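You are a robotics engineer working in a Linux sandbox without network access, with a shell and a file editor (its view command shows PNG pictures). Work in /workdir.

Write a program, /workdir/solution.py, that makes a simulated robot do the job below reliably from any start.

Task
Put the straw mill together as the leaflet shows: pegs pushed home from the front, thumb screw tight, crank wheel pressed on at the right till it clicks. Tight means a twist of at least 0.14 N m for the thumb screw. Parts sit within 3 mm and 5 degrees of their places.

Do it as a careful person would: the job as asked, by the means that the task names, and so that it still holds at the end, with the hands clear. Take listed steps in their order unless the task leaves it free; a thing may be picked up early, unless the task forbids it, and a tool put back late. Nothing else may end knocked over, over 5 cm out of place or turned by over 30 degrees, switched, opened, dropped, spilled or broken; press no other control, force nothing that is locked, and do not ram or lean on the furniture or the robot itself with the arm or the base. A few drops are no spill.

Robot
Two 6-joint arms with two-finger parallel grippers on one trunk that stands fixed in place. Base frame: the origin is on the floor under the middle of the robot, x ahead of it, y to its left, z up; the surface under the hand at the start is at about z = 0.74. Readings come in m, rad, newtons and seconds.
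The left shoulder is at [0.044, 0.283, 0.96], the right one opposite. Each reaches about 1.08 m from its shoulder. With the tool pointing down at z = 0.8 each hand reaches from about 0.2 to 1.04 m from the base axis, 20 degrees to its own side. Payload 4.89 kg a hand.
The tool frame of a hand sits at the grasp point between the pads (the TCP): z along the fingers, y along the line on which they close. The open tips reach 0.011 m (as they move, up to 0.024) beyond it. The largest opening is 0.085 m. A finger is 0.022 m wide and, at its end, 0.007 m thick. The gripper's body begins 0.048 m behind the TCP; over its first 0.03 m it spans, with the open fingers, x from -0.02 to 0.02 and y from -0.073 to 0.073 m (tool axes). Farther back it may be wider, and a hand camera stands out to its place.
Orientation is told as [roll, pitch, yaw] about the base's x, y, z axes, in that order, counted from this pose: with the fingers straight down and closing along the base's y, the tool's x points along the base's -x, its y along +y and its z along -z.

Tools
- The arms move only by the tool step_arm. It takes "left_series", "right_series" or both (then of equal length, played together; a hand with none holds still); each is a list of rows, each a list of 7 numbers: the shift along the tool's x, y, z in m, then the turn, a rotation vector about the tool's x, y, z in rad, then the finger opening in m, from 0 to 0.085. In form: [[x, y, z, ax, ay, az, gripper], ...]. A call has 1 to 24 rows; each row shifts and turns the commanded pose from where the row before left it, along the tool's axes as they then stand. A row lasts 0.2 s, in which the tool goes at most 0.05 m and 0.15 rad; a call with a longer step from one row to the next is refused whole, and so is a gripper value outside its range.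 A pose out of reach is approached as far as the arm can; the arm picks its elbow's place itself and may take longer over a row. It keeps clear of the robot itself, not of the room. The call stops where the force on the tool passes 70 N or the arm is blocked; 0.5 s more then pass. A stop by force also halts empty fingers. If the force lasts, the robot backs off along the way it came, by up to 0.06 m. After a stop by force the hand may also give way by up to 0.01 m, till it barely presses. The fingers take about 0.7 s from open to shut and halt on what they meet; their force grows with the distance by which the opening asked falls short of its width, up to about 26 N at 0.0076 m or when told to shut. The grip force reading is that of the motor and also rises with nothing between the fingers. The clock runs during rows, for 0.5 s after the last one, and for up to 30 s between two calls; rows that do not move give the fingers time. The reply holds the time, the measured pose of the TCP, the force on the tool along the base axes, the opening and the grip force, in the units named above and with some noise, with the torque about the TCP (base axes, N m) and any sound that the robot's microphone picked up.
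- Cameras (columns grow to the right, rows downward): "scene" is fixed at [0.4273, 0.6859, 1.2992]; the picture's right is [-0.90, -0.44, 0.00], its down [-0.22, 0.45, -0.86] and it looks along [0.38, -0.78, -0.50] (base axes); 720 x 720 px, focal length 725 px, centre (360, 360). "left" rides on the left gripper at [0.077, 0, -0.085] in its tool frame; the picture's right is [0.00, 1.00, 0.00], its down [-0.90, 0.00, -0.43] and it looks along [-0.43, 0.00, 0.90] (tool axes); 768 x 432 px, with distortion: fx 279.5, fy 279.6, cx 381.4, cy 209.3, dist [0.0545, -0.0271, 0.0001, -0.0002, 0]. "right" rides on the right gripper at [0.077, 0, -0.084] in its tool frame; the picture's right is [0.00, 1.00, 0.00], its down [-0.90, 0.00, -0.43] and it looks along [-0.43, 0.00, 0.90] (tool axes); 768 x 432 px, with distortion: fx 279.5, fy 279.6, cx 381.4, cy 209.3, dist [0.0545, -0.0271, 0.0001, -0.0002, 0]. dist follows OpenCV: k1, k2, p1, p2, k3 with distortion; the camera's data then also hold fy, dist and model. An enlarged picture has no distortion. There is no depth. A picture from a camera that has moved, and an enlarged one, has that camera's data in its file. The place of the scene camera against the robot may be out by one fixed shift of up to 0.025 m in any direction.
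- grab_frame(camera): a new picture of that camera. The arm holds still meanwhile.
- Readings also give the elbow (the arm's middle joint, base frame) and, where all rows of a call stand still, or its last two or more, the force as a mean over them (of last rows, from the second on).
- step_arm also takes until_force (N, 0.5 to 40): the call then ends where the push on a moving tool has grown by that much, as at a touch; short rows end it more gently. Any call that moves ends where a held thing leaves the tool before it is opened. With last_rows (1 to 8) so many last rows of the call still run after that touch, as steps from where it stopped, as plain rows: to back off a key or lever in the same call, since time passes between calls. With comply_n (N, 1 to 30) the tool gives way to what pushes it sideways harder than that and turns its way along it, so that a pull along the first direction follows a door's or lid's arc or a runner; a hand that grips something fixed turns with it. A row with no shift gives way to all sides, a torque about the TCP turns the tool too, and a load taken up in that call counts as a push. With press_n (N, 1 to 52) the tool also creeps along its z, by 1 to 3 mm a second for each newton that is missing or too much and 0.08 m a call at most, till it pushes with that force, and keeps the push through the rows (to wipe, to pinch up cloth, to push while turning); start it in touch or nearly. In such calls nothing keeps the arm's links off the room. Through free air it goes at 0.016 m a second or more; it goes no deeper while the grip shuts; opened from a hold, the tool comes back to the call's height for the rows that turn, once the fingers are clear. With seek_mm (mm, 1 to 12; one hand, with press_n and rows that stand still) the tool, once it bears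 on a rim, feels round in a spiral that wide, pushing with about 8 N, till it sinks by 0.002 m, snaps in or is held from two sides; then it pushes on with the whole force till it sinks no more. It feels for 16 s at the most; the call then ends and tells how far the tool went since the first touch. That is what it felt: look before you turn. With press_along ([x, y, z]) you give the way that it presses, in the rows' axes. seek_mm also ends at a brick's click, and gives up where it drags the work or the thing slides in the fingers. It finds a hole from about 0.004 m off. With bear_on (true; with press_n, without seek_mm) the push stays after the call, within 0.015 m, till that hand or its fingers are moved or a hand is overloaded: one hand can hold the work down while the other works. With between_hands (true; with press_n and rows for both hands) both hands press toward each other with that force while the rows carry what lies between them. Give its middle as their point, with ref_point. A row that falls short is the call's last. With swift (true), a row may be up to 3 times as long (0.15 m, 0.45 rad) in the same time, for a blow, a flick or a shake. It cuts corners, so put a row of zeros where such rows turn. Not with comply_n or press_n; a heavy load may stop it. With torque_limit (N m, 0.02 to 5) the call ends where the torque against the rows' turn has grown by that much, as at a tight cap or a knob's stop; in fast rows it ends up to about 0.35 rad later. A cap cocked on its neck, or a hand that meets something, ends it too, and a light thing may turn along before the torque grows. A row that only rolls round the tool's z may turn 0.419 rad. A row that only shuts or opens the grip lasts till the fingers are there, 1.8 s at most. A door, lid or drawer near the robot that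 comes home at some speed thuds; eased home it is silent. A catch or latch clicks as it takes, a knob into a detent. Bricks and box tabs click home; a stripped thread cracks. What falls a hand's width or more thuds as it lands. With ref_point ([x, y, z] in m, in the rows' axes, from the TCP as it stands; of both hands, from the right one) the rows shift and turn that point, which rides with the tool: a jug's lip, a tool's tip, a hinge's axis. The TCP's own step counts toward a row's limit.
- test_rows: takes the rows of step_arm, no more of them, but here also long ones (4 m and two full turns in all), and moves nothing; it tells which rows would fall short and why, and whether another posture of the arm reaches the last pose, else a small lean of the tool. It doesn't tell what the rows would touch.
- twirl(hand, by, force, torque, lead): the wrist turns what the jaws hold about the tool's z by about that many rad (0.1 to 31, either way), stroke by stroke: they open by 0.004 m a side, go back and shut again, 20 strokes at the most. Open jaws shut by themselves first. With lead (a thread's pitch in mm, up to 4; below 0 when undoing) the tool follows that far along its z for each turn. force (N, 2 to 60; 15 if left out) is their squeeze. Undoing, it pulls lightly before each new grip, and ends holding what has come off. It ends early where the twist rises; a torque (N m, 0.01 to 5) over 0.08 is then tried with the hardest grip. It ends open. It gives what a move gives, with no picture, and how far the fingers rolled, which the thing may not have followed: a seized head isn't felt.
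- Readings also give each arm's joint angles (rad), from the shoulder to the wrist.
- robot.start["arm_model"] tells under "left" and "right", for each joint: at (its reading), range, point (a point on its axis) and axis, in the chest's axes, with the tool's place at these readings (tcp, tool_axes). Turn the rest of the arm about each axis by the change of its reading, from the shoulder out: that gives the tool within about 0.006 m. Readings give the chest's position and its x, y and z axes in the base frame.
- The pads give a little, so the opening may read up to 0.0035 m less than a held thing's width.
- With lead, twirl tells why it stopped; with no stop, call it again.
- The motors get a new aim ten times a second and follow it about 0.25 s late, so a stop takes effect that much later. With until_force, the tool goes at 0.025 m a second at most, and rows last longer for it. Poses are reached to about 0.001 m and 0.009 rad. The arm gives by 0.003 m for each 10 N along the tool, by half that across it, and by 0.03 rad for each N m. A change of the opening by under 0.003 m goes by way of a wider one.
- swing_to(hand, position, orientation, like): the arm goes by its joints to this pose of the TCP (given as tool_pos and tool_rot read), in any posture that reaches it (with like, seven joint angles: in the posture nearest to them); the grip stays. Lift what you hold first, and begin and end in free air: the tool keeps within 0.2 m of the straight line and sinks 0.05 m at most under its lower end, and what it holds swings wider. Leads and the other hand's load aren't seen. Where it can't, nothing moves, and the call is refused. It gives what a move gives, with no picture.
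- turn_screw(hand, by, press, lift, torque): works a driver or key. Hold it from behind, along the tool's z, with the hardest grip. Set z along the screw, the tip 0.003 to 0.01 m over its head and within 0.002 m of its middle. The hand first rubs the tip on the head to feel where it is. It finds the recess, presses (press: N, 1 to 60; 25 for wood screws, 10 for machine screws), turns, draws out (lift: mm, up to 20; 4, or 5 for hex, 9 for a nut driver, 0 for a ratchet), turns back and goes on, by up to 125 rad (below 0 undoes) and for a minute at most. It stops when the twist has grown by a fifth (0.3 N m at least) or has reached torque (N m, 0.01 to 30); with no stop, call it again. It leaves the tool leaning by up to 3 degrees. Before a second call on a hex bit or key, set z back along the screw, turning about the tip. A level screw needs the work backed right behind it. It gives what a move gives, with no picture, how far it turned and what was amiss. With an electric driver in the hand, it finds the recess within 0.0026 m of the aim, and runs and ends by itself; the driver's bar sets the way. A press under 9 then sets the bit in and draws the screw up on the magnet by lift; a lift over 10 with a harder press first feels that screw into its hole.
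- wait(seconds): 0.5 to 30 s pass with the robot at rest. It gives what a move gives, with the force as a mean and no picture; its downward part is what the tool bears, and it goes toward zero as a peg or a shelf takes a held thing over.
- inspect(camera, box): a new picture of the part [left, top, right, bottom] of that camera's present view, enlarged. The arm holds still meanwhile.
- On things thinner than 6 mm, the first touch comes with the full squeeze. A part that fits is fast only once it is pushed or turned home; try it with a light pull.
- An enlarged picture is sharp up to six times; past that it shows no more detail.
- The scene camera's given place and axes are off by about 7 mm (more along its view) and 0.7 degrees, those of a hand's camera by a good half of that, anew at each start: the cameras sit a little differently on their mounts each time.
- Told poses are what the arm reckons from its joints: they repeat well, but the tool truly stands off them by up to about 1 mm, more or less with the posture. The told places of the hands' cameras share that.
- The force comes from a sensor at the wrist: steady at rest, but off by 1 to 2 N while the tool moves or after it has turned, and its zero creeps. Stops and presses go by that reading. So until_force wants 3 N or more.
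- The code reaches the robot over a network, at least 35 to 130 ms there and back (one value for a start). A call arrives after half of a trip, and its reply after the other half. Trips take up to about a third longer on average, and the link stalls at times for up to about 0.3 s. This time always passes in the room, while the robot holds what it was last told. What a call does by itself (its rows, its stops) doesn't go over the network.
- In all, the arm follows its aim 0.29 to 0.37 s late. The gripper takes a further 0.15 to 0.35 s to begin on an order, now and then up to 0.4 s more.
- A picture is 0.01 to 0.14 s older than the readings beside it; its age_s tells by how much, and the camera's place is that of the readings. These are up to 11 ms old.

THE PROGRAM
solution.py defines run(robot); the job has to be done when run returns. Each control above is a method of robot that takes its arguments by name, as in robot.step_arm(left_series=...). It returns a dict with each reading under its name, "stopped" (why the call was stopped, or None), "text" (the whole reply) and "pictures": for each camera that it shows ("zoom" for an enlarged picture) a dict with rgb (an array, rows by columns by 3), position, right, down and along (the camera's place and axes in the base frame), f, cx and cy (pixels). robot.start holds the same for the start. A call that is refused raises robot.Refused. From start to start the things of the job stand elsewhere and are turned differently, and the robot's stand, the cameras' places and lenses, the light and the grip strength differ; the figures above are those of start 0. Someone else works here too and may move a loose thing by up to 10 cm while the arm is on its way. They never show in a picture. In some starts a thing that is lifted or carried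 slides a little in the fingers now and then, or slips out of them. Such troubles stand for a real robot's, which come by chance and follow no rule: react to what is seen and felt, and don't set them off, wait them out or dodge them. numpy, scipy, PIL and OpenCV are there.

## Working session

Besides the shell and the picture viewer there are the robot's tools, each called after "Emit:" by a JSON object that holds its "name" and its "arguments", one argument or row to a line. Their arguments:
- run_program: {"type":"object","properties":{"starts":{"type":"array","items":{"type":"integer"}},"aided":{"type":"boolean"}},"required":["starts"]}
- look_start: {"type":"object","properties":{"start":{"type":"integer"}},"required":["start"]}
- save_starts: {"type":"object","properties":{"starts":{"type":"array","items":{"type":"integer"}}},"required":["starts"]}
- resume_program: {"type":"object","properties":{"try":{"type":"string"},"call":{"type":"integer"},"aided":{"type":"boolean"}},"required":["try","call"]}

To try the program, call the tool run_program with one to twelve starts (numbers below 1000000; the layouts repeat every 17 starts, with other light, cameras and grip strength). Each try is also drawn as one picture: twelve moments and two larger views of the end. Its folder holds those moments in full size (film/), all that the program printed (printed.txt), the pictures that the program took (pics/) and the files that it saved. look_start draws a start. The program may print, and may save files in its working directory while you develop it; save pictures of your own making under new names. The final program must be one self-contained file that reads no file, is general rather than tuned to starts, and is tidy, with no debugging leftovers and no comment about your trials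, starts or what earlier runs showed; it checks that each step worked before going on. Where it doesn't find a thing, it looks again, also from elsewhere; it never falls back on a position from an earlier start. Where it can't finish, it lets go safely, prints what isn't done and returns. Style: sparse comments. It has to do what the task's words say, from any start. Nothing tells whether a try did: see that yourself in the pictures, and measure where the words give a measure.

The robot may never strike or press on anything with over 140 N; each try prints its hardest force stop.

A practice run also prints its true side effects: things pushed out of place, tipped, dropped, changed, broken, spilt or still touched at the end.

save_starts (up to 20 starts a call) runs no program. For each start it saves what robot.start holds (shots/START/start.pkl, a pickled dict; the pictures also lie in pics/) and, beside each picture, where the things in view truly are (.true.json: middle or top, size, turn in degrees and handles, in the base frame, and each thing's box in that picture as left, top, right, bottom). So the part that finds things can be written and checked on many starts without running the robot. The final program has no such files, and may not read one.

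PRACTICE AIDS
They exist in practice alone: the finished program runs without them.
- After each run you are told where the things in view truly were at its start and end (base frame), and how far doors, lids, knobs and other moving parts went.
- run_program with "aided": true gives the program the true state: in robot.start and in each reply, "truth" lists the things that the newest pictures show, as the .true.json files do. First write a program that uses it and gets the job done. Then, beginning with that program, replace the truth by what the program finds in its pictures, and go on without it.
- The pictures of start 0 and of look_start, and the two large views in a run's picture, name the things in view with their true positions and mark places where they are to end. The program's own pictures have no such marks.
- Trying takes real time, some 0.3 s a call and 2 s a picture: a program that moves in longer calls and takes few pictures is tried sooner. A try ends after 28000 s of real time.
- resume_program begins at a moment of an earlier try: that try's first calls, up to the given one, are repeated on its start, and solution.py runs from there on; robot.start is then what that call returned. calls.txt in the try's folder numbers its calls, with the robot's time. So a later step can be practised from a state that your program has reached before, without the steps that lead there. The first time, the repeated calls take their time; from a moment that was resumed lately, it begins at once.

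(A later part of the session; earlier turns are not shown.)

```bash
cd /workdir && sed -n 1060,1620p solution.py
```

```text
    def plane_gap(self, points, floor):
        return min(points[..., 2].min() - floor, (points @ self.wall[:3]).min() + self.wall[3])

    def link_gap(self, hand, q):
        links = hand.chain(q)[1]
        gaps = [segment_distance(self.tall, a, b).min(initial=1.0) for a, b in links]
        return min(*gaps, self.plane_gap(links, TABLE + 0.04)) - hand.LINK

    def arm_gap(self, hand, T):
        """The least distance of the arm and its load from anything; negative where the pose is out of reach."""
        q = hand.ik(T)
        if np.isnan(q[0]):
            return -1.0
        solids = [(gripper(hand.width), T)] + ([(hand.load.shape, T @ inv(hand.grip))] if hand.load else [])
        return min(self.link_gap(hand, q), *(self.gap(*solid) for solid in solids))


def raised(hand, T, level):
    """The pose lifted to the level; as far as the arm's reach demands, it leans outward and is drawn in."""
    if level <= T[2, 3]:
        return T
    out, place = unit((T[:3, 3] - hand.shoulder) * [1, 1, 0]), np.r_[T[:2, 3], level]
    poses = np.array([pose(place - out * 0.01 * max(k - 8, 0), rot(np.cross(out, Z) * 0.025 * min(k, 8)) @ T[:3, :3])
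                      for k in range(40)])
    return poses[(hand.ik(poses)[:, 2] > 0.3).argmax()]


def sweep(hand, A, B):
    """Poses from A to B that turn as the joints would and, where that is in reach, keep to the straight line."""
    qa, qb = hand.ik(np.array([A, B]), strict=False)
    if np.isnan(qa + qb).any():
        return straight(A, B, 0.02)
    n = int(max(norm(B[:3, 3] - A[:3, 3]) / 0.02, np.abs(qb - qa).max() / 0.1)) + 1
    shares = np.arange(1, n) / n
    arcs = [hand.chain(qa + (qb - qa) * k)[0] for k in shares]
    line = [pose(A[:3, 3] + (B - A)[:3, 3] * k, T[:3, :3]) for k, T in zip(shares, arcs)]
    smooth = np.abs(np.diff(hand.ik(np.array(line + [B])), axis=0, prepend=[qa])).max() < 0.3
    return (line if smooth else arcs) + [B]


def route(hand, goal, obstacles):
    """The best of the ways at several heights, as rows that slow down near things; None if none is clear."""
    start, best, lowest = hand.aim, None, np.inf
    least = min(0.008, *(obstacles.arm_gap(hand, T) - 1.5 * MM for T in (start, goal)))
    for back, rise in itertools.product((0, 0.03, 0.07), (0, 0.03, 0.06, 0.1, 0.14, 0.19, 0.25, 0.32)):
        cost = 6 * rise + 200 * back
        if cost > lowest:
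            break
        level, approach = min(start[2, 3], goal[2, 3]) + rise, goal @ pose(-back * Z)
        corners = [start, raised(hand, start, level), raised(hand, approach, level), approach, goal]
        poses = [T for A, B in zip(corners, corners[1:]) if not np.allclose(A, B) for T in sweep(hand, A, B)] or [goal]
        gaps = list(itertools.takewhile(lambda gap: gap > least, (obstacles.arm_gap(hand, T) for T in poses)))
        cost += np.sum(np.clip(1 - np.array(gaps) / 0.025, 0, 3) ** 2)
        if len(gaps) == len(poses) and cost < lowest:
            best, lowest = paced([start] + poses, np.clip(gaps, 0.008, 0.025 if hand.load else 0.04)), cost
    return best


def paced(poses, steps):
    """Rows along the poses with the given step lengths, easing in and out."""
    poses = np.array(poses)
    turns = Rotation.from_matrix(poses[:, :3, :3])
    rows = np.maximum(norm(np.diff(poses[:, :3, 3], axis=0)) / steps, (turns[:-1].inv() * turns[1:]).magnitude() / 0.13)
    clock = np.r_[0, np.cumsum(rows + 1e-6)]
    ticks = np.cumsum(np.convolve(np.ones(int(clock[-1]) + 1), np.ones(3)))
    ticks = np.minimum(ticks / ticks[-1] * clock[-1], clock[-1])
    places = np.array([np.interp(ticks, clock, poses[:, k, 3]) for k in range(3)]).T
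    return [pose(p, R) for p, R in zip(places, Slerp(clock, turns)(ticks).as_matrix())]


def vantages(hand, target, distance, heading=0.0, lean=(0, 0)):
    """Tool poses that show the target beside the fingers; the later ones lean outward, for more reach."""
    out = unit((target - hand.shoulder) * [1, 1, 0])
    upright = rot(Z * (np.arctan2(out[1], out[0]) + np.radians(heading))) @ DOWN
    sight = hand.camera[:3, 3] + distance * unit(np.array([-0.27, 0, 1]))
    for more in range(0, 50, 5):
        R = rot(np.cross(out, Z) * np.radians(lean[0] + more) + out * np.radians(lean[1])) @ upright
        T = pose(target - R @ sight, R)
        if hand.ik(T)[2] > 0.5:
            yield T


def resting_pose(hand, eye, target):
    """A pose to wait in that keeps the arm out of the sight from the eye to the target."""
    def clearance(T):
        points = [apply(T, gripper(OPEN).corners)] + [spread(a, b, 0.02) for a, b in hand.chain(hand.ik(T))[1]]
        return min(segment_distance(np.vstack(points), eye, target).min(), 0.11)

    spots = [(x, y, z) for z in (0.12, 0.04, 0.22) for y in (0, -0.12, 0.1) for x in (0.44, 0.34)]
    poses = [pose(hand.shoulder + hand.mirror * spot, DOWN) for spot in spots]
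    return max((T for T in poses if not np.isnan(hand.ik(T)[0])), key=clearance)


# ---------------------------------------------------------------- choosing grips

TIGHT, ROOMY = 1.5 * MM, 7 * MM
HOVER, LIFT = 0.06, 0.04
ALL_ROUND = range(-180, 180, 10)
ROLLER_GRIPS = [(turned(X, range(-30, 31, 6)), 40, 0, range(-21, 22, 7), range(-35, 36, 7), (6, 9)),
                (turned(X, range(-30, 31, 15)), 40, 0, (-40, -30, 30, 40), range(-60, 61, 15), (6, 9)),
                (turned(X, range(-30, 31, 15)), 12, 0, (-68, -60, 60, 68), range(-60, 61, 15), (5, 9))]
# The frames in which the fingers close along y, the width, the height of the spot gripped,
# its shifts along x, the tool's leans about y, and how far the tips go past the spot.
GRIPS = {
    'pale roller': ROLLER_GRIPS,
    'dark roller': ROLLER_GRIPS,
    'saddle': [([np.eye(4)], 11.6, 20.5, range(-24, 25, 6), ALL_ROUND, (0, 3, 6, 10)),
               ([pose(20.5 * MM * Z, rot(X * np.pi / 2))], 10, 0, range(-22, 23, 11), ALL_ROUND, (0, 3, 6)),
               ([np.eye(4)], 11.6, 11, (-55, 55), ALL_ROUND, (0, 3, 6))],
    'bridge': [([np.eye(4)], 32, 9, range(-30, 31, 6), ALL_ROUND, (-3, -1, 1, 3, 5, 6.5)),
               ([pose(9 * MM * Z, rot(X * np.pi / 2))], 18, 0, range(-30, 31, 15), ALL_ROUND, (-6, 0, 6)),
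               ([np.eye(4)], 20, 9, (-60, 60), ALL_ROUND, (-1, 2, 5))],
    'peg': [([A @ turn(Z * np.pi / 2) for A in turned(Y, (0, 90))], 18, 0, (-20, -17, -14, -11), ALL_ROUND,
             (-1, 1, 3, 5, 6.5)),
            ([A @ turn(Z * np.pi / 2) for A in turned(Y, (0, 90))], 6, 0, (18,), ALL_ROUND, (5,))],
    'screw': [(turned(Z, range(0, 180, 30)), 31, 38, (0,), range(-180, 180, 5), (3, 6)),
              (turned(Z, range(0, 180, 30)), 7.6, 10, (0,), range(100, 261, 10), (2, 6))],
    'guide': [(turned(Z, [90]), 54, 11, range(-20, 21, 10), range(-180, 180, 6), (-2, 1, 4, 6.5, 8.5)),
              (turned(Z, (90, 270)), 54, 11, range(11, 24), range(-20, -7), (-5, -3.5, -2)),
              ([np.eye(4)], 60, 8, (-12, 0, 12), ALL_ROUND, (-2, 1, 5))],
    'wheel': [(turned(Z, range(0, 180, 15)), 56, 10, (-3, 0, 3), range(-180, 180, 10), (-2, 0, 2, 4, 7))],
}


class Grips:
    """The ways to hold a part: the tool's poses in the part's frame, the widths, and how poor each hold is.

    Grips that meet the part askew reach farther, but are only good for bringing it to a better place.
    """

    def __init__(self, kind):
        shape, rows = SHAPES[kind], []
        for frames, width, height, shifts, leans, depths in GRIPS[kind]:
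            tip = tip_reach(width * MM)
            leaning = [L @ F @ pose(R=DOWN) for L in turned(Y, leans) for F in EITHER_WAY]
            pad = np.array(list(itertools.product(range(-10, 11, 2), [width / 2 - 1], np.arange(-24.5, 0)))) * MM
            for shift, L, depth in itertools.product(shifts, leaning, depths):
                tips = pose((shift * MM, 0, height * MM)) @ L @ pose(Z * depth * MM)
                cover = np.sum(shape.distance(apply(frames[0] @ tips, pad)) < 0)
                rows += [(F @ tips, tip, width * MM, cover, (shift - np.mean(shifts)) / 25) for F in frames]
        best = max(row[3] for row in rows)
        rows = [(tips, tip, width, 2.5 * (1 - cover / best) ** 2 + (45 / cover) ** 2 + lever ** 2, 0)
                for tips, tip, width, cover, lever in rows if cover > 30]
        some = []
        for width in sorted({row[2] for row in rows}):
            least = min(row[3] for row in rows if row[2] == width)
            sound = [row for row in rows if row[2] == width and row[3] < least + 1.5]
            some += [sound[k] for k in np.random.default_rng(0).permutation(len(sound))[:700]]
        rows += [(tips @ turn(X * np.radians(skew)), tip, width + 0.4 * MM * abs(skew), cost + 1 + abs(skew) / 10, skew)
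                 for tips, tip, width, cost, _ in some for skew in (-20, -10, 10, 20)]
        self.T = np.array([tips @ pose(-tip * Z) for tips, tip, *_ in rows])
        self.width, self.cost, self.skew = np.array([row[2:] for row in rows]).T
        self.inverse, self.middle, self.skin = np.linalg.inv(self.T), shape.middle, shape.skin
        self.groups = [(w, self.width == w) for w in np.unique(self.width)]

    def cramp(self, point, margin, back=0.0):
        """For each grip, the cost of the hand's nearness to a point in the part's frame."""
        local, gap = self.inverse[:, :3] @ np.r_[point, 1] + back * Z, np.empty(len(self.T))
        for width, k in self.groups:
            gap[k] = gripper(width + margin).distance(local[k])
        return np.where(gap > TIGHT, 3 * ramp(gap, ROOMY, TIGHT) ** 2, np.inf)

    def fouled(self, k):
        """The grips that the part itself is in the way of, judged by its point nearest to the hand in grip k."""
        gaps = gripper(self.width[k] + 6 * MM).distance(apply(self.inverse[k], self.skin))
        return np.isinf(self.cramp(self.skin[gaps.argmin()], 6 * MM))


grips_of = functools.lru_cache(None)(Grips)


def awkwardness(hand, ways):
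    """The cost to the arm of going through the poses along the first axis."""
    q = hand.ik(ways)
    stretch, roll, fold = q[..., 2].min(0), np.abs(q[..., 5]).max(0), np.abs(q[..., 4] - np.pi / 2).max(0)
    cost = 3 * ramp(stretch, 0.6, 0.25) ** 2 + ramp(roll, 2.6, 2.9) + 2 * ramp(fold, 0.7, 1.1)
    wrists = ways[..., :2, 3] - hand.length * ways[..., :2, 2]
    apart = norm(wrists - hand.rig.other(hand).shoulder[:2]).min(0)
    return np.where((stretch > 0.2) & (roll < 2.9) & (np.ptp(q[..., 5], axis=0) < 3) & (apart > 0.3), cost, np.inf)


class Place:
    """A pose of a part, with the moves that a hand holding it there has to be free to make."""

    def __init__(self, T, moves, margin, cost, short=None, screens=()):
        self.T, self.moves, self.margin, self.cost = T, moves, margin, cost
        self.seat, self.short, self.screens = short is not None, short, screens

    def ways(self, tool):
        return np.array([M @ tool @ pose(-back * Z) for M, back in self.moves])

    def leans(self, grips):
        """For each grip, the tool's angle to the vertical; infinite where it is too flat or too near the table."""
        tool = self.T @ grips.T
        lean = np.arccos(np.clip(-tool[:, 2, 2], -1, 1))
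        usable = (lean < np.radians(75)) & (grips.skew == 0) if self.seat else lean < np.radians(61)
        for width, group in grips.groups:
            k, corners = usable & group, np.vstack([gripper(width + m).corners for m in (0, self.margin)])
            heights = tool[k, 2, :3] @ corners.T + tool[k, 2, 3:] - TABLE
            usable[k] = (heights > np.where(corners[:, 2] > 0, 1.8 * MM, 0.01)).all(1)
        return np.where(usable, lean, np.inf)

    def strain(self, hands, grips):
        """For each hand and grip, how awkward it is; infinite where it is out of reach."""
        tool, cost = self.T @ grips.T, np.full((len(hands), len(grips.T)), np.inf, np.float32)
        lean = self.leans(grips)
        usable = np.isfinite(lean)
        ways, middle = self.ways(tool[usable]), apply(self.moves[-1][0] @ self.T, grips.middle)
        for hand, row in zip(hands, cost):
            sights = ways[-1, :, :3] @ hand.camera[:, 3] - middle
            hidden = [b.shape.cast(apply(inv(b.T), middle), sights @ b.T[:3, :3]).min(0) < 1 for b in self.screens]
            row[usable] = awkwardness(hand, ways) + lean[usable] ** 2 + 1.5 * np.any(hidden, 0) + self.cost
        return cost

    def admits(self, hand, obstacles):
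        """Whether there is reach and room for the hand, with its load as it now sits in the fingers."""
        ways, shape = self.ways(self.T @ hand.grip), gripper(hand.width + self.margin)
        joints = hand.ik(ways)
        gaps = (min(obstacles.gap(shape, T), obstacles.link_gap(hand, q)) for T, q in zip(ways, joints))
        return not np.isnan(joints).any() and all(gap > 0 for gap in gaps)


def on_table(T, cost=0.0, margin=14 * MM):
    moves = [(pose(up * Z), back) for up, back in ((0, 0), (0.02, 0), (LIFT, 0), (0, 0.025), (0, HOVER))]
    return Place(T, moves, margin, cost)


def seats(step, mill, screens, goals=None):
    """The places at which to let go of a part; one that slides down by itself may be let go a little short."""
    R, places = mill[:3, :3], []
    for short in np.array(step.shorts) * MM:
        shifts = np.linspace(-step.way * short, step.entry, int(step.depth / 0.02) + 2)
        moves = [(pose(R @ (d - shifts[0])), 0) for d in (*shifts, step.standoff)]
        if step.kind == 'screw':
            moves[1:1] = [(mill @ pose(-8 * MM * Z) @ A @ inv(mill), 0) for A in turned(Z, (-50, -25, 0, 25, 50))]
        for G in goals or step.goals:
            knob_up = 5 * ramp(G[2, 0], -1, -0.97) + 0.5 * (1 + G[2, 0]) if step.kind == 'wheel' else 0.0
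            places.append(Place(mill @ pose(shifts[0]) @ G, moves, 8 * MM, knob_up + 300 * short, short, screens))
    return places


Leg = collections.namedtuple('Leg', 'hand grip width skew source target cost')


class Handover:
    """A stop in the air where the other hand takes the part, by a grip that can set it down the right way up."""
    seat, moves, margin = False, None, 12 * MM
    BACKS = (0, 0.025, HOVER)

    def __init__(self, kind):
        self.grips, self.takers = grips_of(kind), {}
        leans = on_table(pose((TABLE - MM) * Z) @ RESTS[kind]).leans(self.grips)
        self.cost = np.where(self.grips.skew, np.inf, self.grips.cost + leans ** 2)

    def splay(self, givers, takers):
        cosine = self.grips.T[givers, :3, 2] @ self.grips.T[takers, :3, 2].T
        return np.where(np.abs(cosine) < 0.52, 4 * cosine ** 2, np.inf) + self.cost[takers]

    def strain(self, hands, grips):
        order = np.argsort(self.cost)
        best = order[np.unique(grips.T[order, :3, 2].round(2), axis=0, return_index=True)[1]]
        return np.tile(np.float32(3 + self.splay(slice(None), best).min(1)), (len(hands), 1))

    def match(self, k):
        """Tells whether this grip leaves room for the other hand, and notes the grip for that one."""
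        grips = self.grips
        skin = gripper(grips.width[k] + self.margin).skin
        points = np.vstack([apply(grips.T[k], skin - back * Z) for back in self.BACKS])
< truncated lines 270-274 >
..., key=lambda g: g[0].min())
            cost[grips.fouled(taker) | (grips.cramp(points[gaps.argmin()], self.margin, back) > 0.3)] = np.inf
            if cost[taker] < np.inf:
                self.takers[grips.T[k].tobytes()] = taker
                return True
        return False

    def next_leg(self, leg, hand):
        k = self.takers[leg.grip.tobytes()]
        return Leg(hand, self.grips.T[k], self.grips.width[k], 0, self, None, 0)

    def meeting(self, giver, leg, spots, obstacles):
        """The part's pose above one of the spots that is easiest on both arms, or None."""
        right, left = (giver.grip[:3, 2], leg.grip[:3, 2])[::int(giver.mirror[1])]
        across, up = unit(right - left), -unit(right + left)
        level, found = np.array([np.cross(across, up), across, up]), []
        for spot, rise, yaw, pitch in itertools.product(spots, (0.13, 0.22), np.arange(-1.2, 1.3, 0.3), (0, 0.3, 0.6)):
            R = rot(Z * yaw) @ rot(-Y * pitch) @ level
            T = pose(spot + rise * Z - R @ self.grips.middle, R)
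            ways = [(hand, np.array([T @ grip @ pose(-back * Z) for back in self.BACKS]))
                    for hand, grip in ((giver, giver.grip), (leg.hand, leg.grip))]
            found.append((sum(awkwardness(*way) for way in ways) + 4 * rise + abs(yaw) / 2, T, ways))
        for cost, T, ways in sorted(found, key=lambda f: f[0]):
            if cost < np.inf and all(obstacles.arm_gap(hand, tool) > 0.02 for hand, tools in ways for tool in tools):
                return T
        return None


class Planner:
    """Finds the hands, grips and stops on the table that bring a part to a seat. Room is checked only as needed."""

    def __init__(self, hands, part, sources, targets, obstacles):
        self.hands, self.obstacles, self.grips = hands, obstacles, grips_of(part.kind)
        self.places = sources + targets
        self.start = np.float32([0] * len(sources) + [np.inf] * len(targets))
        self.strain = np.array([p.strain(hands, self.grips) for p in self.places])
        self.cramp = np.zeros_like(self.strain[:, :1])
        self.hold = self.grips.cost.astype(np.float32)
        self.checked = set()

    def shun(self, grip):
        """Makes the grips dearer that are much like this one."""
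        self.hold += (norm((self.grips.T - grip).swapaxes(1, 2)) < (0.3, 0.3, 0.3, 0.01)).all(1)

    def check(self, index, h, k):
        """Checks one hold. The nearest point found counts against all other grips as well."""
        self.checked.add((index, h, k))
        place, grips = self.places[index], self.grips
        if isinstance(place, Handover):
            self.strain[index, :, k] += 0 if place.match(k) else np.inf
            return
        ways, shape = place.ways(place.T @ grips.T[k]), gripper(grips.width[k] + place.margin)
        self.hold[grips.fouled(k)] = np.inf
        nearest = [self.obstacles.nearest(shape, T, ROOMY) for T in ways]
        (gap, point), (M, back) = min(zip(nearest, place.moves), key=lambda pair: pair[0][0])
        for other, row, strain in zip(self.places, self.cramp, self.strain):
            if gap < ROOMY and other.moves is place.moves and strain.min() < np.inf:
                row[:] = np.maximum(row, grips.cramp(apply(inv(M @ other.T), point), place.margin, back))
        hand = self.hands[h]
        if gap > TIGHT and min(self.obstacles.link_gap(hand, q) for q in hand.ik(ways)) < 0.012:
            self.strain[index, h, norm(grips.T[:, :3, 2] - grips.T[k, :3, 2]) < 0.01] = np.inf

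    def cheapest(self, legs):
        """The cost of the best way, and its holds (place, hand, grip) in order, as far as is known by now."""
        cost, final = self.strain + self.cramp, np.array([p.seat or isinstance(p, Handover) for p in self.places])
        reached, stages, ends = self.start, [], []
        for _ in range(legs):
            live = np.isfinite(reached)
            carried = (reached[live, None, None] + cost[live]).min(0, initial=np.inf) + self.hold
            stages.append((reached, carried))
            placed = (carried + cost).min((1, 2))
            ends.append(np.where(final, placed, np.inf))
            reached = np.where(final, np.inf, placed)
        last, place = np.unravel_index(np.argmin(ends), (legs, len(cost)))
        total, holds = ends[last][place], []
        for reached, carried in stages[last::-1]:
            h, k = np.unravel_index((carried + cost[place]).argmin(), carried.shape)
            source = (reached + cost[:, h, k]).argmin()
            holds, place = [(source, h, k), (place, h, k)] + holds, source
        return total, holds

    def first_leg(self, legs):
        for _ in range(1500):
            total, holds = self.cheapest(legs)
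            if total == np.inf:
                break
            if self.checked.issuperset(holds):
                (source, h, k), (target, _, _) = holds[:2]
                return Leg(self.hands[h], self.grips.T[k], self.grips.width[k], self.grips.skew[k],
                           self.places[source], self.places[target], total)
            for hold in set(holds) - self.checked:
                self.check(*hold)
        return None


# ---------------------------------------------------------------- the bench

class Bench:
    """What stands on the table, and the looking that finds it."""

    def __init__(self, rig):
        self.rig, self.mill, self.wall, self.wary = rig, None, np.array([0, 0, 0, np.inf]), False
        self.fixtures, self.loose, self.mounted, self.disproved = [], [], {}, []
        self.clutter = self.scenery = self.spots = self.brink = np.zeros((0, 3))

    def things(self, but=None):
        return [b for b in (*self.fixtures, *self.mounted.values(), *self.loose) if b is not but]

    def obstacles(self, hand=None, but=None):
        """What is on and behind the table and, for a given hand, the other arm with its load."""
        bodies = self.things(but)
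        if hand:
            other = self.rig.other(hand)
            bodies += other.bodies() + ([Body(other.load.kind, other.T @ inv(other.grip))] if other.load else [])
        return Obstacles(bodies, self.clutter, self.wall)

    def move(self, hand, goal):
        """After a surprise, and till the next part is in, the arms go slowly and stop at a touch."""
        rows = route(hand, goal, self.obstacles(hand))
        if rows is None:
            raise Setback(f'no clear way for the {hand.side} arm')
        if not (hand.play(rows, until_force=20) if self.wary else hand.play(rows)):
            self.wary = True
            raise Setback(f'the {hand.side} arm was stopped on its way')
        hand.resync(0.3)

    def park(self, hand):
        if norm(hand.T[:3, 3] - hand.home[:3, 3]) > 0.02:
            self.move(hand, hand.home)

    def travel(self, hand, goal):
        self.park(self.rig.other(hand))
        self.move(hand, goal)

    def face(self, hand, target, distance, heading=0.0, lean=(0, 0), above=0.0):
        """Brings a hand's camera to bear on the target, if there is room for that."""
        obstacles = self.obstacles()
        for farther in (1, 1.15, 1.3, 1.5):
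            for T in vantages(hand, target, distance * farther, heading, lean):
                if T[2, 3] > TABLE + above and obstacles.arm_gap(hand, T) > 0.025:
                    self.park(self.rig.other(hand))
                    if route(hand, T, self.obstacles(hand)):
                        self.move(hand, T)
                        return True
        return False

    def overlook(self, targets, heading=0.0):
        """Wide views of the targets from high above, each by the nearer hand."""
        views = []
        for hand in self.rig.hands:
            for target in targets:
                nearer = norm(target - hand.shoulder) <= norm(target - self.rig.other(hand).shoulder)
                if nearer and self.face(hand, target, 0.44, heading, above=0.32):
                    views.append(self.rig.photo(hand.side))
        return views

    def find_mill(self):
        views = []
        for x, y in ((0.8, 0.12), (0.55, 0.2), (0.9, 0.4), (0.5, 0.5)):
            views += self.overlook(np.array([(x, -y, TABLE), (x, y, TABLE)]))
            chart = Chart(views, (0.3, -0.7), (1.2, 0.7), 5 * MM)
            for _, T in chart.search('mill', turned(Z, range(0, 180, 15)), 3):
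                self.mill = Body('mill', T).loosen(T, (0.02, 0.02, MM), (0, 0, 0.2))
                fit(views, [self.mill], [self.mill.slack], blurs=(8, 5))
                if self.calibrate(views) > 0.75:
                    self.fixtures.append(self.mill)
                    return views
                for slack in [*self.rig.mounts.values(), *(v.slack for v in views)]:
                    slack.x = np.zeros(6)
        raise Setback("the mill's frame was not found")

    def calibrate(self, views, blurs=(4, 2.5, 1.5)):
        """Fits the mill together with the mounts of the hands' cameras."""
        slacks = [self.mill.slack] + [self.rig.mounts[h.side] for h in self.rig.hands]
        fit(views, [self.mill], slacks, blurs=blurs)
        fit(views, [self.mill], slacks + [v.slack for v in views], blurs=(1, 0.5, 0.3))
        return support(views, self.mill)[0]

    def align_scene(self):
        for hand in self.rig.hands:
            hand.home = resting_pose(hand, self.rig.eye(None)[:3, 3], self.mill.middle)
        for hand in self.rig.hands:
            self.park(hand)
        wide, mount = self.rig.photo('scene'), self.rig.mounts['scene']
        for trace in trace_all([wide], [self.mill], [], MM):
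            du, dv = trace.best_shift(40)
            mount.x[3:5] += dv / wide.f, -du / wide.f
        close = self.rig.shoot(None, apply(self.mill.T, self.mill.shape.corners), 0.02)
        fit([wide, close], [self.mill], [mount], blurs=(1.5, 1, 0.5, 0.3))
        return wide

    def find_leaflet(self, views):
        """The leaflet stands behind the mill and faces its front, which the bare frame does not tell."""
        M = self.mill.T
        chart = Chart(views, M[:2, 3] - 0.55, M[:2, 3] + 0.55, 7 * MM, [self.mill])
        slope = turn(X * np.radians(53.5))
        headings = turned(Z, [a + b for a in (0, 180) for b in range(-16, 17, 4)])
        found = []
        for score, T in chart.search('leaflet', [pose(R=M[:3, :3]) @ h @ slope for h in headings], 6):
            leaflet = Body('leaflet', T).loosen(T, (0.03, 0.03, 0.5 * MM), (0.01, 0, 0.1), T @ inv(slope))
            fit(views, [leaflet], [leaflet.slack], [self.mill], (10, 6, 3, 1.5))
            found.append((score + support(views, leaflet, [self.mill], 1.0)[0], leaflet))
        score, leaflet = max(found, key=lambda f: f[0])
        if score < 0.9:
            return False
        if apply(inv(M), leaflet.middle)[1] < 0:
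            self.mill.loosen(pose((TABLE - M[2, 3]) * Z) @ M @ turn(Z * np.pi), (0.01, 0.01, MM), (0, 0, 0.05))
        self.fixtures.append(leaflet)
        self.find_wall(chart, leaflet)
        return True

    def find_wall(self, chart, leaflet):
        """Takes a wall to rise where the table ends behind the leaflet."""
        top = chart.grid[ndimage.binary_opening(chart.level(0)[0][0] > 0.7, iterations=2)]
        back = self.mill.T[:3, 1]
        self.wall = np.r_[-back, (np.vstack([top, apply(leaflet.T, leaflet.shape.corners)]) @ back).max()]

    def around_mill(self, heading=0.0):
        spots = [(0.32, 0.12), (0.32, -0.12), (0.1, -0.2), (0.1, 0.2)]
        return self.overlook(apply(self.mill.T, [(s * x, y, 0) for s in (1, -1) for x, y in spots]), heading)

    def survey(self):
        views = self.find_mill() + self.around_mill()
        self.calibrate(views)
        scene = self.align_scene()
        if not self.find_leaflet(views + [scene]):
            views += self.overlook(apply(self.mill.T, [(x, y, 0) for x in (-0.2, 0.2) for y in (-0.35, 0.35)]))
            if not self.find_leaflet(views + [scene]):
                raise Setback('the leaflet was not found')
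        close = self.close_views()
        self.calibrate(views + close, (2.5, 1.5))
        missing = self.find(views, [step.kind for step in STEPS] + ['block'])
        missing = missing and self.find(views, missing, close)
        self.map_table(views)
        if not missing:
            self.scenery = self.clutter

    def close_views(self):
        views, corners = [], apply(self.mill.T, self.mill.shape.corners)
        for hand in self.rig.hands:
            for heading, lean in ((-90, (15, 20)), (0, (35, 0)), (0, (0, 0)), (90, (15, -20))):
                if self.face(hand, self.mill.middle, 0.25, heading, lean):
                    views.append(self.rig.shoot(hand, corners, 0.02))
        return views

    def registered(self, views):
        """The views, with each camera's place adjusted to the mill as it shows in the picture."""
        for view in views:
            view.slack = Slack(1.5 * MM, 0.002)
        fit(views, [self.mill], [v.slack for v in views], self.things(), (1, 0.5, 0.25))
        return views

    def round_mill(self):
        views = self.close_views()
        return self.registered(views + [self.rig.shoot(None, apply(self.mill.T, self.mill.shape.corners), 0.02)])

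    def glance(self, hand, part):
        corners = apply(part.T, part.shape.corners)
        return self.registered([self.rig.shoot(hand, corners, 0.03), self.rig.shoot(None, corners, 0.05)])

    def search(self, kinds):
        """Looks the table over anew, from one side after another, until the first of these kinds is all there."""
        self.loose, self.rig.lost = self.loose + self.rig.lost, []
        for heading in (0, 50, -50):
            views = self.around_mill(heading)
            self.loose = [part for part in self.loose if self.refit(views, part)]
            missing = list((collections.Counter(kinds) - collections.Counter(b.kind for b in self.loose)).elements())
            missing = missing and self.find(views, missing, self.round_mill())
            self.map_table(views)
            if kinds[0] not in missing:
                return

    def extent(self):
        corners = apply(self.mill.T, list(itertools.product((-0.56, 0.56), (-0.34, 0.34), (0,))))
        return corners.min(0), corners.max(0)

    def chart(self, views):
        return Chart(views, *self.extent(), 2.5 * MM, self.things())

    def foreign(self, points):
        """Whether the places lie on things that are known not to belong to the kit."""
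        return cKDTree(self.scenery[:, :2]).query(points[..., :2], distance_upper_bound=0.01)[0] < np.inf

    def weigh(self, views, body, score):
        """Fits a guess to the nearest views. If both its colours' score and its edges speak for it, yields it rated."""
        views = [v for v in views if v.holds(v.project(body.middle), 20)]
        views = sorted(views, key=lambda v: norm(v.T[:3, 3] - body.middle) / v.f)[:6]
        fit(views, [body], [body.slack], self.things(), (3, 1.5, 0.6))
```

```bash
cd /workdir && sed -n 1620,1960p solution.py
```

```text
        fit(views, [body], [body.slack], self.things(), (3, 1.5, 0.6))
        share, samples = support(views, body, self.things())
        doubts = sum(b.kind == body.kind and norm(b.middle - body.middle) < 0.02 for b in self.disproved)
        sunk = apply(body.T, body.shape.corners)[:, 2].min() < TABLE - 7 * MM
        needed = 0.85 if self.foreign(body.middle) else 0.62 if score > 0.3 else 0.75
        if samples > 60 and share > needed and not sunk:
            yield share + max(score, 0.3) / 3 - 0.15 * doubts, body

    def lying(self, chart, kind, stance):
        poses = [h @ stance for h in headings(kind, stance)]
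        for score, T in chart.search(kind, poses, 7, -0.5 * self.foreign(chart.grid)):
            yield from self.weigh(chart.views, Body(kind, T).loosen(T, 5 * MM, (0.01, 0.01, 0.15)), score)

    def fallen(self, views, kind):
        """Rated bodies in any attitude and at any height, or in the part's own seat."""
        starts = [self.mill.T @ G for step in STEPS if step.kind == kind for G in step.goals[::6]]
        volume = Volume(views, *self.extent(), self.things(), SHAPES[kind])
        guesses = volume.search(volume.likely[~self.foreign(volume.likely)], starts, 20)
        for score, T in guesses + [(0.5, T) for T in starts]:
            yield from self.weigh(views, Body(kind, T).loosen(upright(kind, T), 5 * MM, 0.2), 2 * score - 0.3)

    def on_base(self, views, kind):
        if kind in ('peg', 'guide'):
            chart = EdgeChart(views, self.mill.middle - 0.13, self.mill.middle + 0.13, 1.5 * MM, self.things())
            for stance in STANCES[kind]:
                yield from self.lying(chart, kind, pose(14 * MM * Z) @ stance)

    def find(self, views, kinds, close=()):
        """Adds things of these kinds and returns those not found. With close views, they may lie any way."""
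        chart, missing, found, views = self.chart(views), list(kinds), [], [*views, *close]
        for kind in sorted(set(kinds)):
            for stance in STANCES[kind][:None if close else 1]:
                found += self.lying(chart, kind, stance)
            found += [*self.fallen(views, kind), *self.on_base(close, kind)] if close else []
        for _, best in sorted(found, key=lambda c: -c[0]):
            if best.kind not in missing or self.clashes(best):
                continue
            rivals = [b for _, b in found if b.kind == best.kind and norm(b.middle - best.middle) < 0.02]
            body = max((b for b in rivals if not self.clashes(b)), key=lambda b: merit(views, b, self.things()))
            missing.remove(body.kind)
            (self.fixtures if body.kind == 'block' else self.loose).append(body)
            if 'roller' in body.kind and body.T[2, 3] < TABLE + 29 * MM:
                if chart.bare(apply(body.T, [(0, -0.03, 0), (0, 0.03, 0)])).max() < 0.5:
                    self.fixtures.append(Body('cradle', pose((TABLE + 25 * MM - body.T[2, 3]) * Z) @ body.T))
        return missing

    def clashes(self, body):
        """Whether the body cuts into a known thing, or is its double."""
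        skin = apply(body.T, body.shape.skin)
        others = [b for b in self.things() if {b.kind, body.kind} != {'screw', 'block'}]
        gaps = (b.shape.distance(apply(inv(b.T), skin)) for b in others)
        return any(np.mean(gap < -MM) > 0.1 or np.mean(gap < MM) > 0.7 for gap in gaps)

    def map_table(self, views):
        """Notes how far the table goes, and takes whatever else hides its green top for a low obstacle."""
        chart = self.chart(views)
        bare = ndimage.binary_opening(chart.level(0)[0][0] > 0.7, iterations=6)
        top = cv2.fillConvexPoly(np.zeros(bare.shape, np.uint8), cv2.convexHull(np.argwhere(bare)[:, ::-1]), 1)
        inland = ndimage.distance_transform_edt(top) * chart.cell
        self.spots, self.brink = chart.grid[::8, ::8].reshape(-1, 3), chart.grid[inland < 0.01]
        filled, layers = inland > 0.01, []
        for height in np.arange(5, 21, 5) * MM:
            colours, bare = chart.level(height)
            filled = ndimage.binary_opening(filled & (bare < 0.4) & (colours.sum(0) > 0.5), np.ones((4, 4)))
            layers.append(chart.grid[filled] + height * Z)
        self.clutter = np.vstack(layers)

    def free_spots(self, part, count):
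        """Spots with room for the part: spread out, away from the table's edge and within easy reach."""
        spots, half = self.spots, (part.shape.hi - part.shape.lo)[:2] / 2
        room = self.taken(part).query(spots[:, :2])[0]
        spare = room - (part.shape.radius if part.kind in SPINS else half.mean() + 0.01)
        cost = 2 * self.reach(spots) + norm(spots - part.middle) - 8 * np.minimum(spare, 0.04) + 0.4 * (spare < 0.012)
        cost[room < half.min() + 0.02] = np.inf
        while count and cost.min() < np.inf:
            spot, count = spots[cost.argmin()], count - 1
            cost[norm(spots - spot) < 0.13] = np.inf
            yield spot

    def taken(self, but):
        return cKDTree(np.vstack([self.obstacles(but=but).points, self.brink])[::3, :2])

    def reach(self, spots):
        return np.max([norm(spots - hand.shoulder) for hand in self.rig.hands], axis=0)

    def stations(self, part, stances, count):
        """Places to set the part down at, in any of the stances and at any heading."""
        taken, places = self.taken(part), []
        attitudes = [h @ s for s in stances for h in turned(Z, range(0, 360, 30))]
        for spot, A in itertools.product(self.free_spots(part, count), attitudes):
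            T = pose(spot - apply(A, part.shape.middle) * [1, 1, 0]) @ A
            room = taken.query(apply(T, part.shape.skin[::11])[:, :2])[0].min()
            if room > 0.012:
                places.append(on_table(T, 1.5 + 2 * ramp(room, 0.045, 0.012) + 3 * ramp(self.reach(spot), 1.0, 1.2)))
        return places

    def at_rest(self, part):
        """The part's pose as it would lie on what is under it; None if it is too far from any such pose."""
        T, shape = upright(part.kind, part.T), part.shape
        spins = turned(Z, range(360) if part.kind in SPINS else (0, 180))
        up = max(((stance @ S)[2, :3] for stance in STANCES[part.kind] for S in spins), key=lambda up: up @ T[2, :3])
        level = T @ pose(shape.middle) @ turn(np.cross(up, T[2, :3])) @ pose(-shape.middle)
        floors = {'cradle': 5 * MM, 'block': 4 * MM, 'mill': 14 * MM}
        under = [floors[b.kind] for b in self.fixtures
                 if b.kind in floors and (np.abs(apply(inv(b.T), part.middle)) < b.shape.hi)[:2].all()]
        level[2, 3] += TABLE + max(under, default=0) - apply(level, shape.corners)[:, 2].min()
        return level if norm(apply(level - T, shape.corners)).max() < 4.5 * MM and not part.propped else None

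    def refit(self, views, part):
        """Fits a loose part afresh, lying level if the pictures bear that out. Tells whether it is there."""
        level, before = self.at_rest(part), upright(part.kind, part.T)

        def refine(*freedom):
            fit(views, [part.loosen(*freedom)], [part.slack], self.things(), (3, 1.5, 0.7, 0.3))
            return support(views, part, self.things())[0], part.T

        share, T = 0.0, before
        if level is not None:
            roll = 0.1 if part.kind == 'wheel' and level[2, 2] < 0.5 else 0.005
            share, T = refine(level, (5 * MM, 5 * MM, 0.3 * MM), (roll, roll, 0.15))
        if share < 0.75:
            better, free = refine(before, 1.5 * MM, 0.04)
            if better > share + 0.06:
                T, part.propped = free, True
        part.loosen(T if part.kind == 'wheel' else spun(part.kind, T, before), 0, 0)
        if part.kind in ('bridge', 'guide'):
            self.tell_top(views, part)
        return support(views, part, self.things())[0] > 0.65

    def tell_top(self, views, part):
        """Only the bridge's nut and the guide's rails show which way up they lie."""
        slab = part.shape.solids[0]
        flipped = Body(part.kind, part.T @ pose(slab.lo + slab.hi, rot(X * np.pi)))
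        if merit(views, flipped, self.things(part)) > merit(views, part, self.things()) + 4:
            part.loosen(flipped.T, 0, 0)

    def relocate(self, hand, part):
        """Fits the part again; if it is hidden from both the hand and the scene camera, the last fit stands."""
        def in_sight():
            return support(views, part, self.things())[1] > 60

        views = [self.rig.shoot(hand, apply(part.T, part.shape.corners), 0.015)]
        if not in_sight():
            views = self.glance(hand, part)
        if in_sight() and not self.refit(views, part):
            self.loose.remove(part)
            self.disproved.append(part)
            raise Setback(f'the {part.kind} is not where it was')

    def seize(self, part, leg):
        hand, opening = leg.hand, leg.hand.opening
        hand.set_opening(leg.width - 0.012 - 0.4 * MM * abs(leg.skew))
        if not -(4 + 0.4 * abs(leg.skew)) * MM < hand.width - leg.width < 2 * MM:
            hand.set_opening(opening)
            raise Setback(f'the fingers did not close on the {part.kind} as they should')
        self.loose = [b for b in self.loose if b is not part]
        hand.load, hand.grip, part.propped = part, inv(part.T) @ hand.T, False

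    def sight(self, hand, spot=None):
        """Fits the held part and, near the given spot, the mill as this hand sees it. Returns the mill's pose."""
        part, T, pads = hand.load, hand.T @ inv(hand.grip), hand.T @ pose(0.016 * Z)
        part.loosen(T, 0, 0)
        mill, points = Body('mill', self.mill.T), apply(T, part.shape.corners)
        others = self.things(self.mill) + [mill, part]
        if spot is None:
            views = [self.rig.shoot(hand, points)]
        else:
            points = np.vstack([points, spot])
            views = [self.rig.shoot(hand, points, 0.04), self.rig.shoot(None, points, 0.05)]
            mill.loosen(mill.T, MM, 0.003, pose(spot))
            views[1].slack = Slack(2 * MM, 0.002)
            fit(views, [mill], [mill.slack, views[1].slack], others, (1, 0.5, 0.25))

        def refine(start, freedom):
            part.loosen(start, np.array([freedom, 1, freedom]) * 0.5 * MM, np.array([1, freedom, 1]) * 0.005, pads)
            fit(views, [part], [part.slack], others)
            return support(views, part, others)[0], part.T

        if support(views, part, others)[1] < 25:
            return mill.T
        share, found = refine(T, 1 if spot is None else 4)
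        if share < 0.8:
            shifts = [5 * X, -5 * X, 5 * Z, -5 * Z, *np.outer(range(0, 22, 3), unit(-pads[2, :3] * [1, 0, 1]))]
            slid = [pads @ pose(d * MM) @ A @ inv(pads) @ T for A in turned(Y, range(-30, 31, 5)) for d in shifts]
            slid.sort(key=lambda S: -support(views, part.loosen(S, 0, 0), others, 1.5)[0])
            other = max((refine(S, 8) for S in slid[:6]), key=lambda pair: pair[0])
            if other[0] > max(share + 0.04, 0.75):
                share, found = other
        part.loosen(found, 0, 0)
        if share < 0.55:
            self.wary = True
            raise Setback(f'the {part.kind} is not seen in the fingers')
        hand.grip = inv(part.T) @ hand.T
        return mill.T

    def examine(self, views, part):
        """Fits a part in the mill. Tells whether it is well seen; if not, its pose is left as it was."""
        T = part.T
        part.loosen(T, 2 * MM, 0.04)
        fit(views, [part], [part.slack], self.things(), (2, 1, 0.5, 0.25))
        share, samples = support(views, part, self.things())
        seen = share > 0.7 and samples > 60
        part.loosen(part.T if seen else T, 0, 0)
        return seen


# ---------------------------------------------------------------- setting parts in

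class Fitting:
    """A hand at work on the seat of one part."""

    def __init__(self, bench, hand, step, place):
        self.bench, self.hand, self.step, self.place = bench, hand, step, place
        self.mill = bench.mill.T
        self.goal = pose(step.way * place.short) @ inv(self.mill) @ place.T
        self.way = self.mill[:3, :3] @ step.way
        self.mouth = apply(self.mill, self.goal[:3, 3] + Z * step.entry)

    def tool(self, shift):
        return self.mill @ pose(shift) @ self.goal @ self.hand.grip

    def outside(self, distance):
        return self.tool(-distance * self.step.way)

    @property
    def to_go(self):
        return (self.outside(0) - self.hand.T)[:3, 3] @ self.way

    def look(self):
        self.mill = self.bench.sight(self.hand, self.mouth)
        if not self.place.admits(self.hand, self.bench.obstacles(self.hand)):
            raise Setback(f'the {self.step.name} has shifted too far in the fingers')

    def bring(self):
        self.bench.travel(self.hand, self.tool(self.step.standoff))
        self.look()
        if not self.hand.line(self.tool(self.step.entry), 5 * MM, until_force=12):
            raise Setback(f'something is in the way of the {self.step.name}')

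    def take_hold(self, part, leg):
        """Grips a part that is already some way in."""
        hand = self.hand
        hand.grip = leg.grip
        hand.set_opening(leg.width + self.place.margin)
        self.bench.travel(hand, self.tool(self.step.standoff))
        hand.line(self.tool(self.step.entry), 0.006)
        views = self.bench.glance(hand, part)
        self.bench.examine(views, part)
        self.mill = self.bench.rig.eye(hand) @ inv(views[0].T) @ self.bench.mill.T
        out = self.step.errors(inv(self.bench.mill.T) @ part.T)[0]
        if not hand.line(self.outside(out), 4 * MM, until_force=6):
            raise Setback(f'the fingers met something on the way to the {self.step.name}')
        self.bench.seize(part, leg)
        hand.grip = inv(self.mill @ pose(-out * self.step.way) @ self.goal) @ hand.T

    def outs(self):
        """How far each corner of the held part stands out of its seat."""
        corners = self.hand.load.shape.corners
        return (apply(self.mill @ self.goal, corners) - apply(self.hand.T @ inv(self.hand.grip), corners)) @ self.way

    def enter(self, attempt):
        """Goes over the rim in a small spiral, so that an edge that catches comes free."""
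        u, v, way = np.roll(self.step.way, 1), np.roll(self.step.way, 2), self.step.way
        if self.outs().min() < self.step.depth:
            self.hand.shift((self.outs().min() - self.step.depth - 3 * MM) * self.way, 5 * MM)
            self.hand.line(self.tool(self.step.entry), 5 * MM)
            self.look()
        self.hand.line(self.outside(self.step.depth + 1.5 * MM), 2 * MM)
        self.hand.resync(0.3)
        k, first, widest = np.linspace(0, 1, 24), 0.2 * attempt, 1.2 + 0.15 * attempt
        radii, angles = np.interp(k, (0.15, 0.6, 0.85, 1), (first, widest, widest, 0)) * MM, 19 * k + 2.4 * attempt
        outs = self.step.depth - np.interp(k, (0, 0.15, 1), (-0.5, 1.5, 4)) * MM
        shifts = [r * (np.cos(a) * u + np.sin(a) * v) - out * way for r, a, out in zip(radii, angles, outs)]
        return self.hand.play([self.tool(shift) for shift in shifts], until_force=14)

    def is_home(self, attempt):
        if self.step.kind == 'wheel':
            return self.bench.rig.clicked
        return self.to_go < self.place.short + min(1.5 + 0.5 * attempt, 3) * MM

    def insert(self):
        for attempt in range(6):
            self.look()
            if self.outs().max() < self.step.depth - 2 * MM or self.enter(attempt):
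                force = 6 + attempt * (4 if self.step.kind == 'wheel' else 2)
                end = self.place.short or min(self.to_go, 0) - 3 * MM
                self.hand.line(self.outside(end), 2.5 * MM, until_force=force)
            if self.is_home(attempt):
                return
            self.hand.shift(-5 * MM * self.way, 5 * MM)
        raise Setback(f'the {self.step.name} does not go in')

    def release(self):
        part, self.hand.load = self.hand.load, None
        self.bench.loose.append(part.loosen(self.bench.mill.T @ self.goal, 0, 0))
        if self.step.kind == 'screw':
            winder = Winder(self.hand, self.bench.obstacles(self.hand, part))
            try:
                winder.tighten()
            finally:
                part.loosen(pose(-winder.sunk * Z) @ part.T, 0, 0)
                winder.let_go(0.0)
        else:
            self.hand.set_opening(self.hand.width + self.place.margin + MM)

    def withdraw(self):
        entry, standoff = self.tool(self.step.entry), self.tool(self.step.standoff)
        if within(self.hand.aim, self.outside(self.to_go), 0.015, 0.6) and self.to_go < self.step.depth + 0.01:
            self.hand.play(straight(self.hand.aim, entry, 0.01) + straight(entry, standoff, 0.01))


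class Winder:
    """Turns the thumb screw down about its own axis, in strokes as long as the arm allows."""
    PITCH, TIGHT, PRESS = 1.25 * MM, 0.14, 1.2 * MM

    def __init__(self, hand, obstacles):
        self.hand, self.start, self.shut, self.open = hand, hand.aim, hand.opening, hand.width + 9 * MM
        self.axis = pose((hand.T @ inv(hand.grip))[:3, 3])
        self.angle = self.sunk = 0.0

        def free(angle):
            q, lowest = hand.ik(self.tool(angle, 0)), self.tool(angle, 8 * MM)
            return (q[2] > 0.25 and abs(q[5]) < 2.8 and abs(q[5] - hand.q[5] - angle * hand.mirror[1]) < 1
                    and obstacles.gap(gripper(self.open), lowest) > 0 and obstacles.link_gap(hand, q) > 0.01)

        self.first, self.last = ([0.0, *itertools.takewhile(free, s * np.arange(0.1, 6, 0.1))][-1] for s in (-1, 1))

    def tool(self, angle, sunk):
        return self.axis @ pose(-sunk * Z, rot(-angle * Z)) @ inv(self.axis) @ self.start

    def swing(self, to, pitch=0.0, **options):
        angles = np.r_[np.linspace(self.angle, to, int(abs(to - self.angle) / 0.13) + 2), to]
        depths = self.sunk + (angles - self.angle) * pitch / (2 * np.pi)
        press = self.PRESS if self.hand.opening == self.shut else 0.0
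        poses = [self.tool(a, d + press) for a, d in zip(angles, depths)]
        free = self.hand.play(poses, **options)
        reached = np.argmin([offset(T, self.hand.aim)[1] for T in poses])
        self.angle, self.sunk = angles[reached], depths[reached]
        return free

    def let_go(self, back_to):
```

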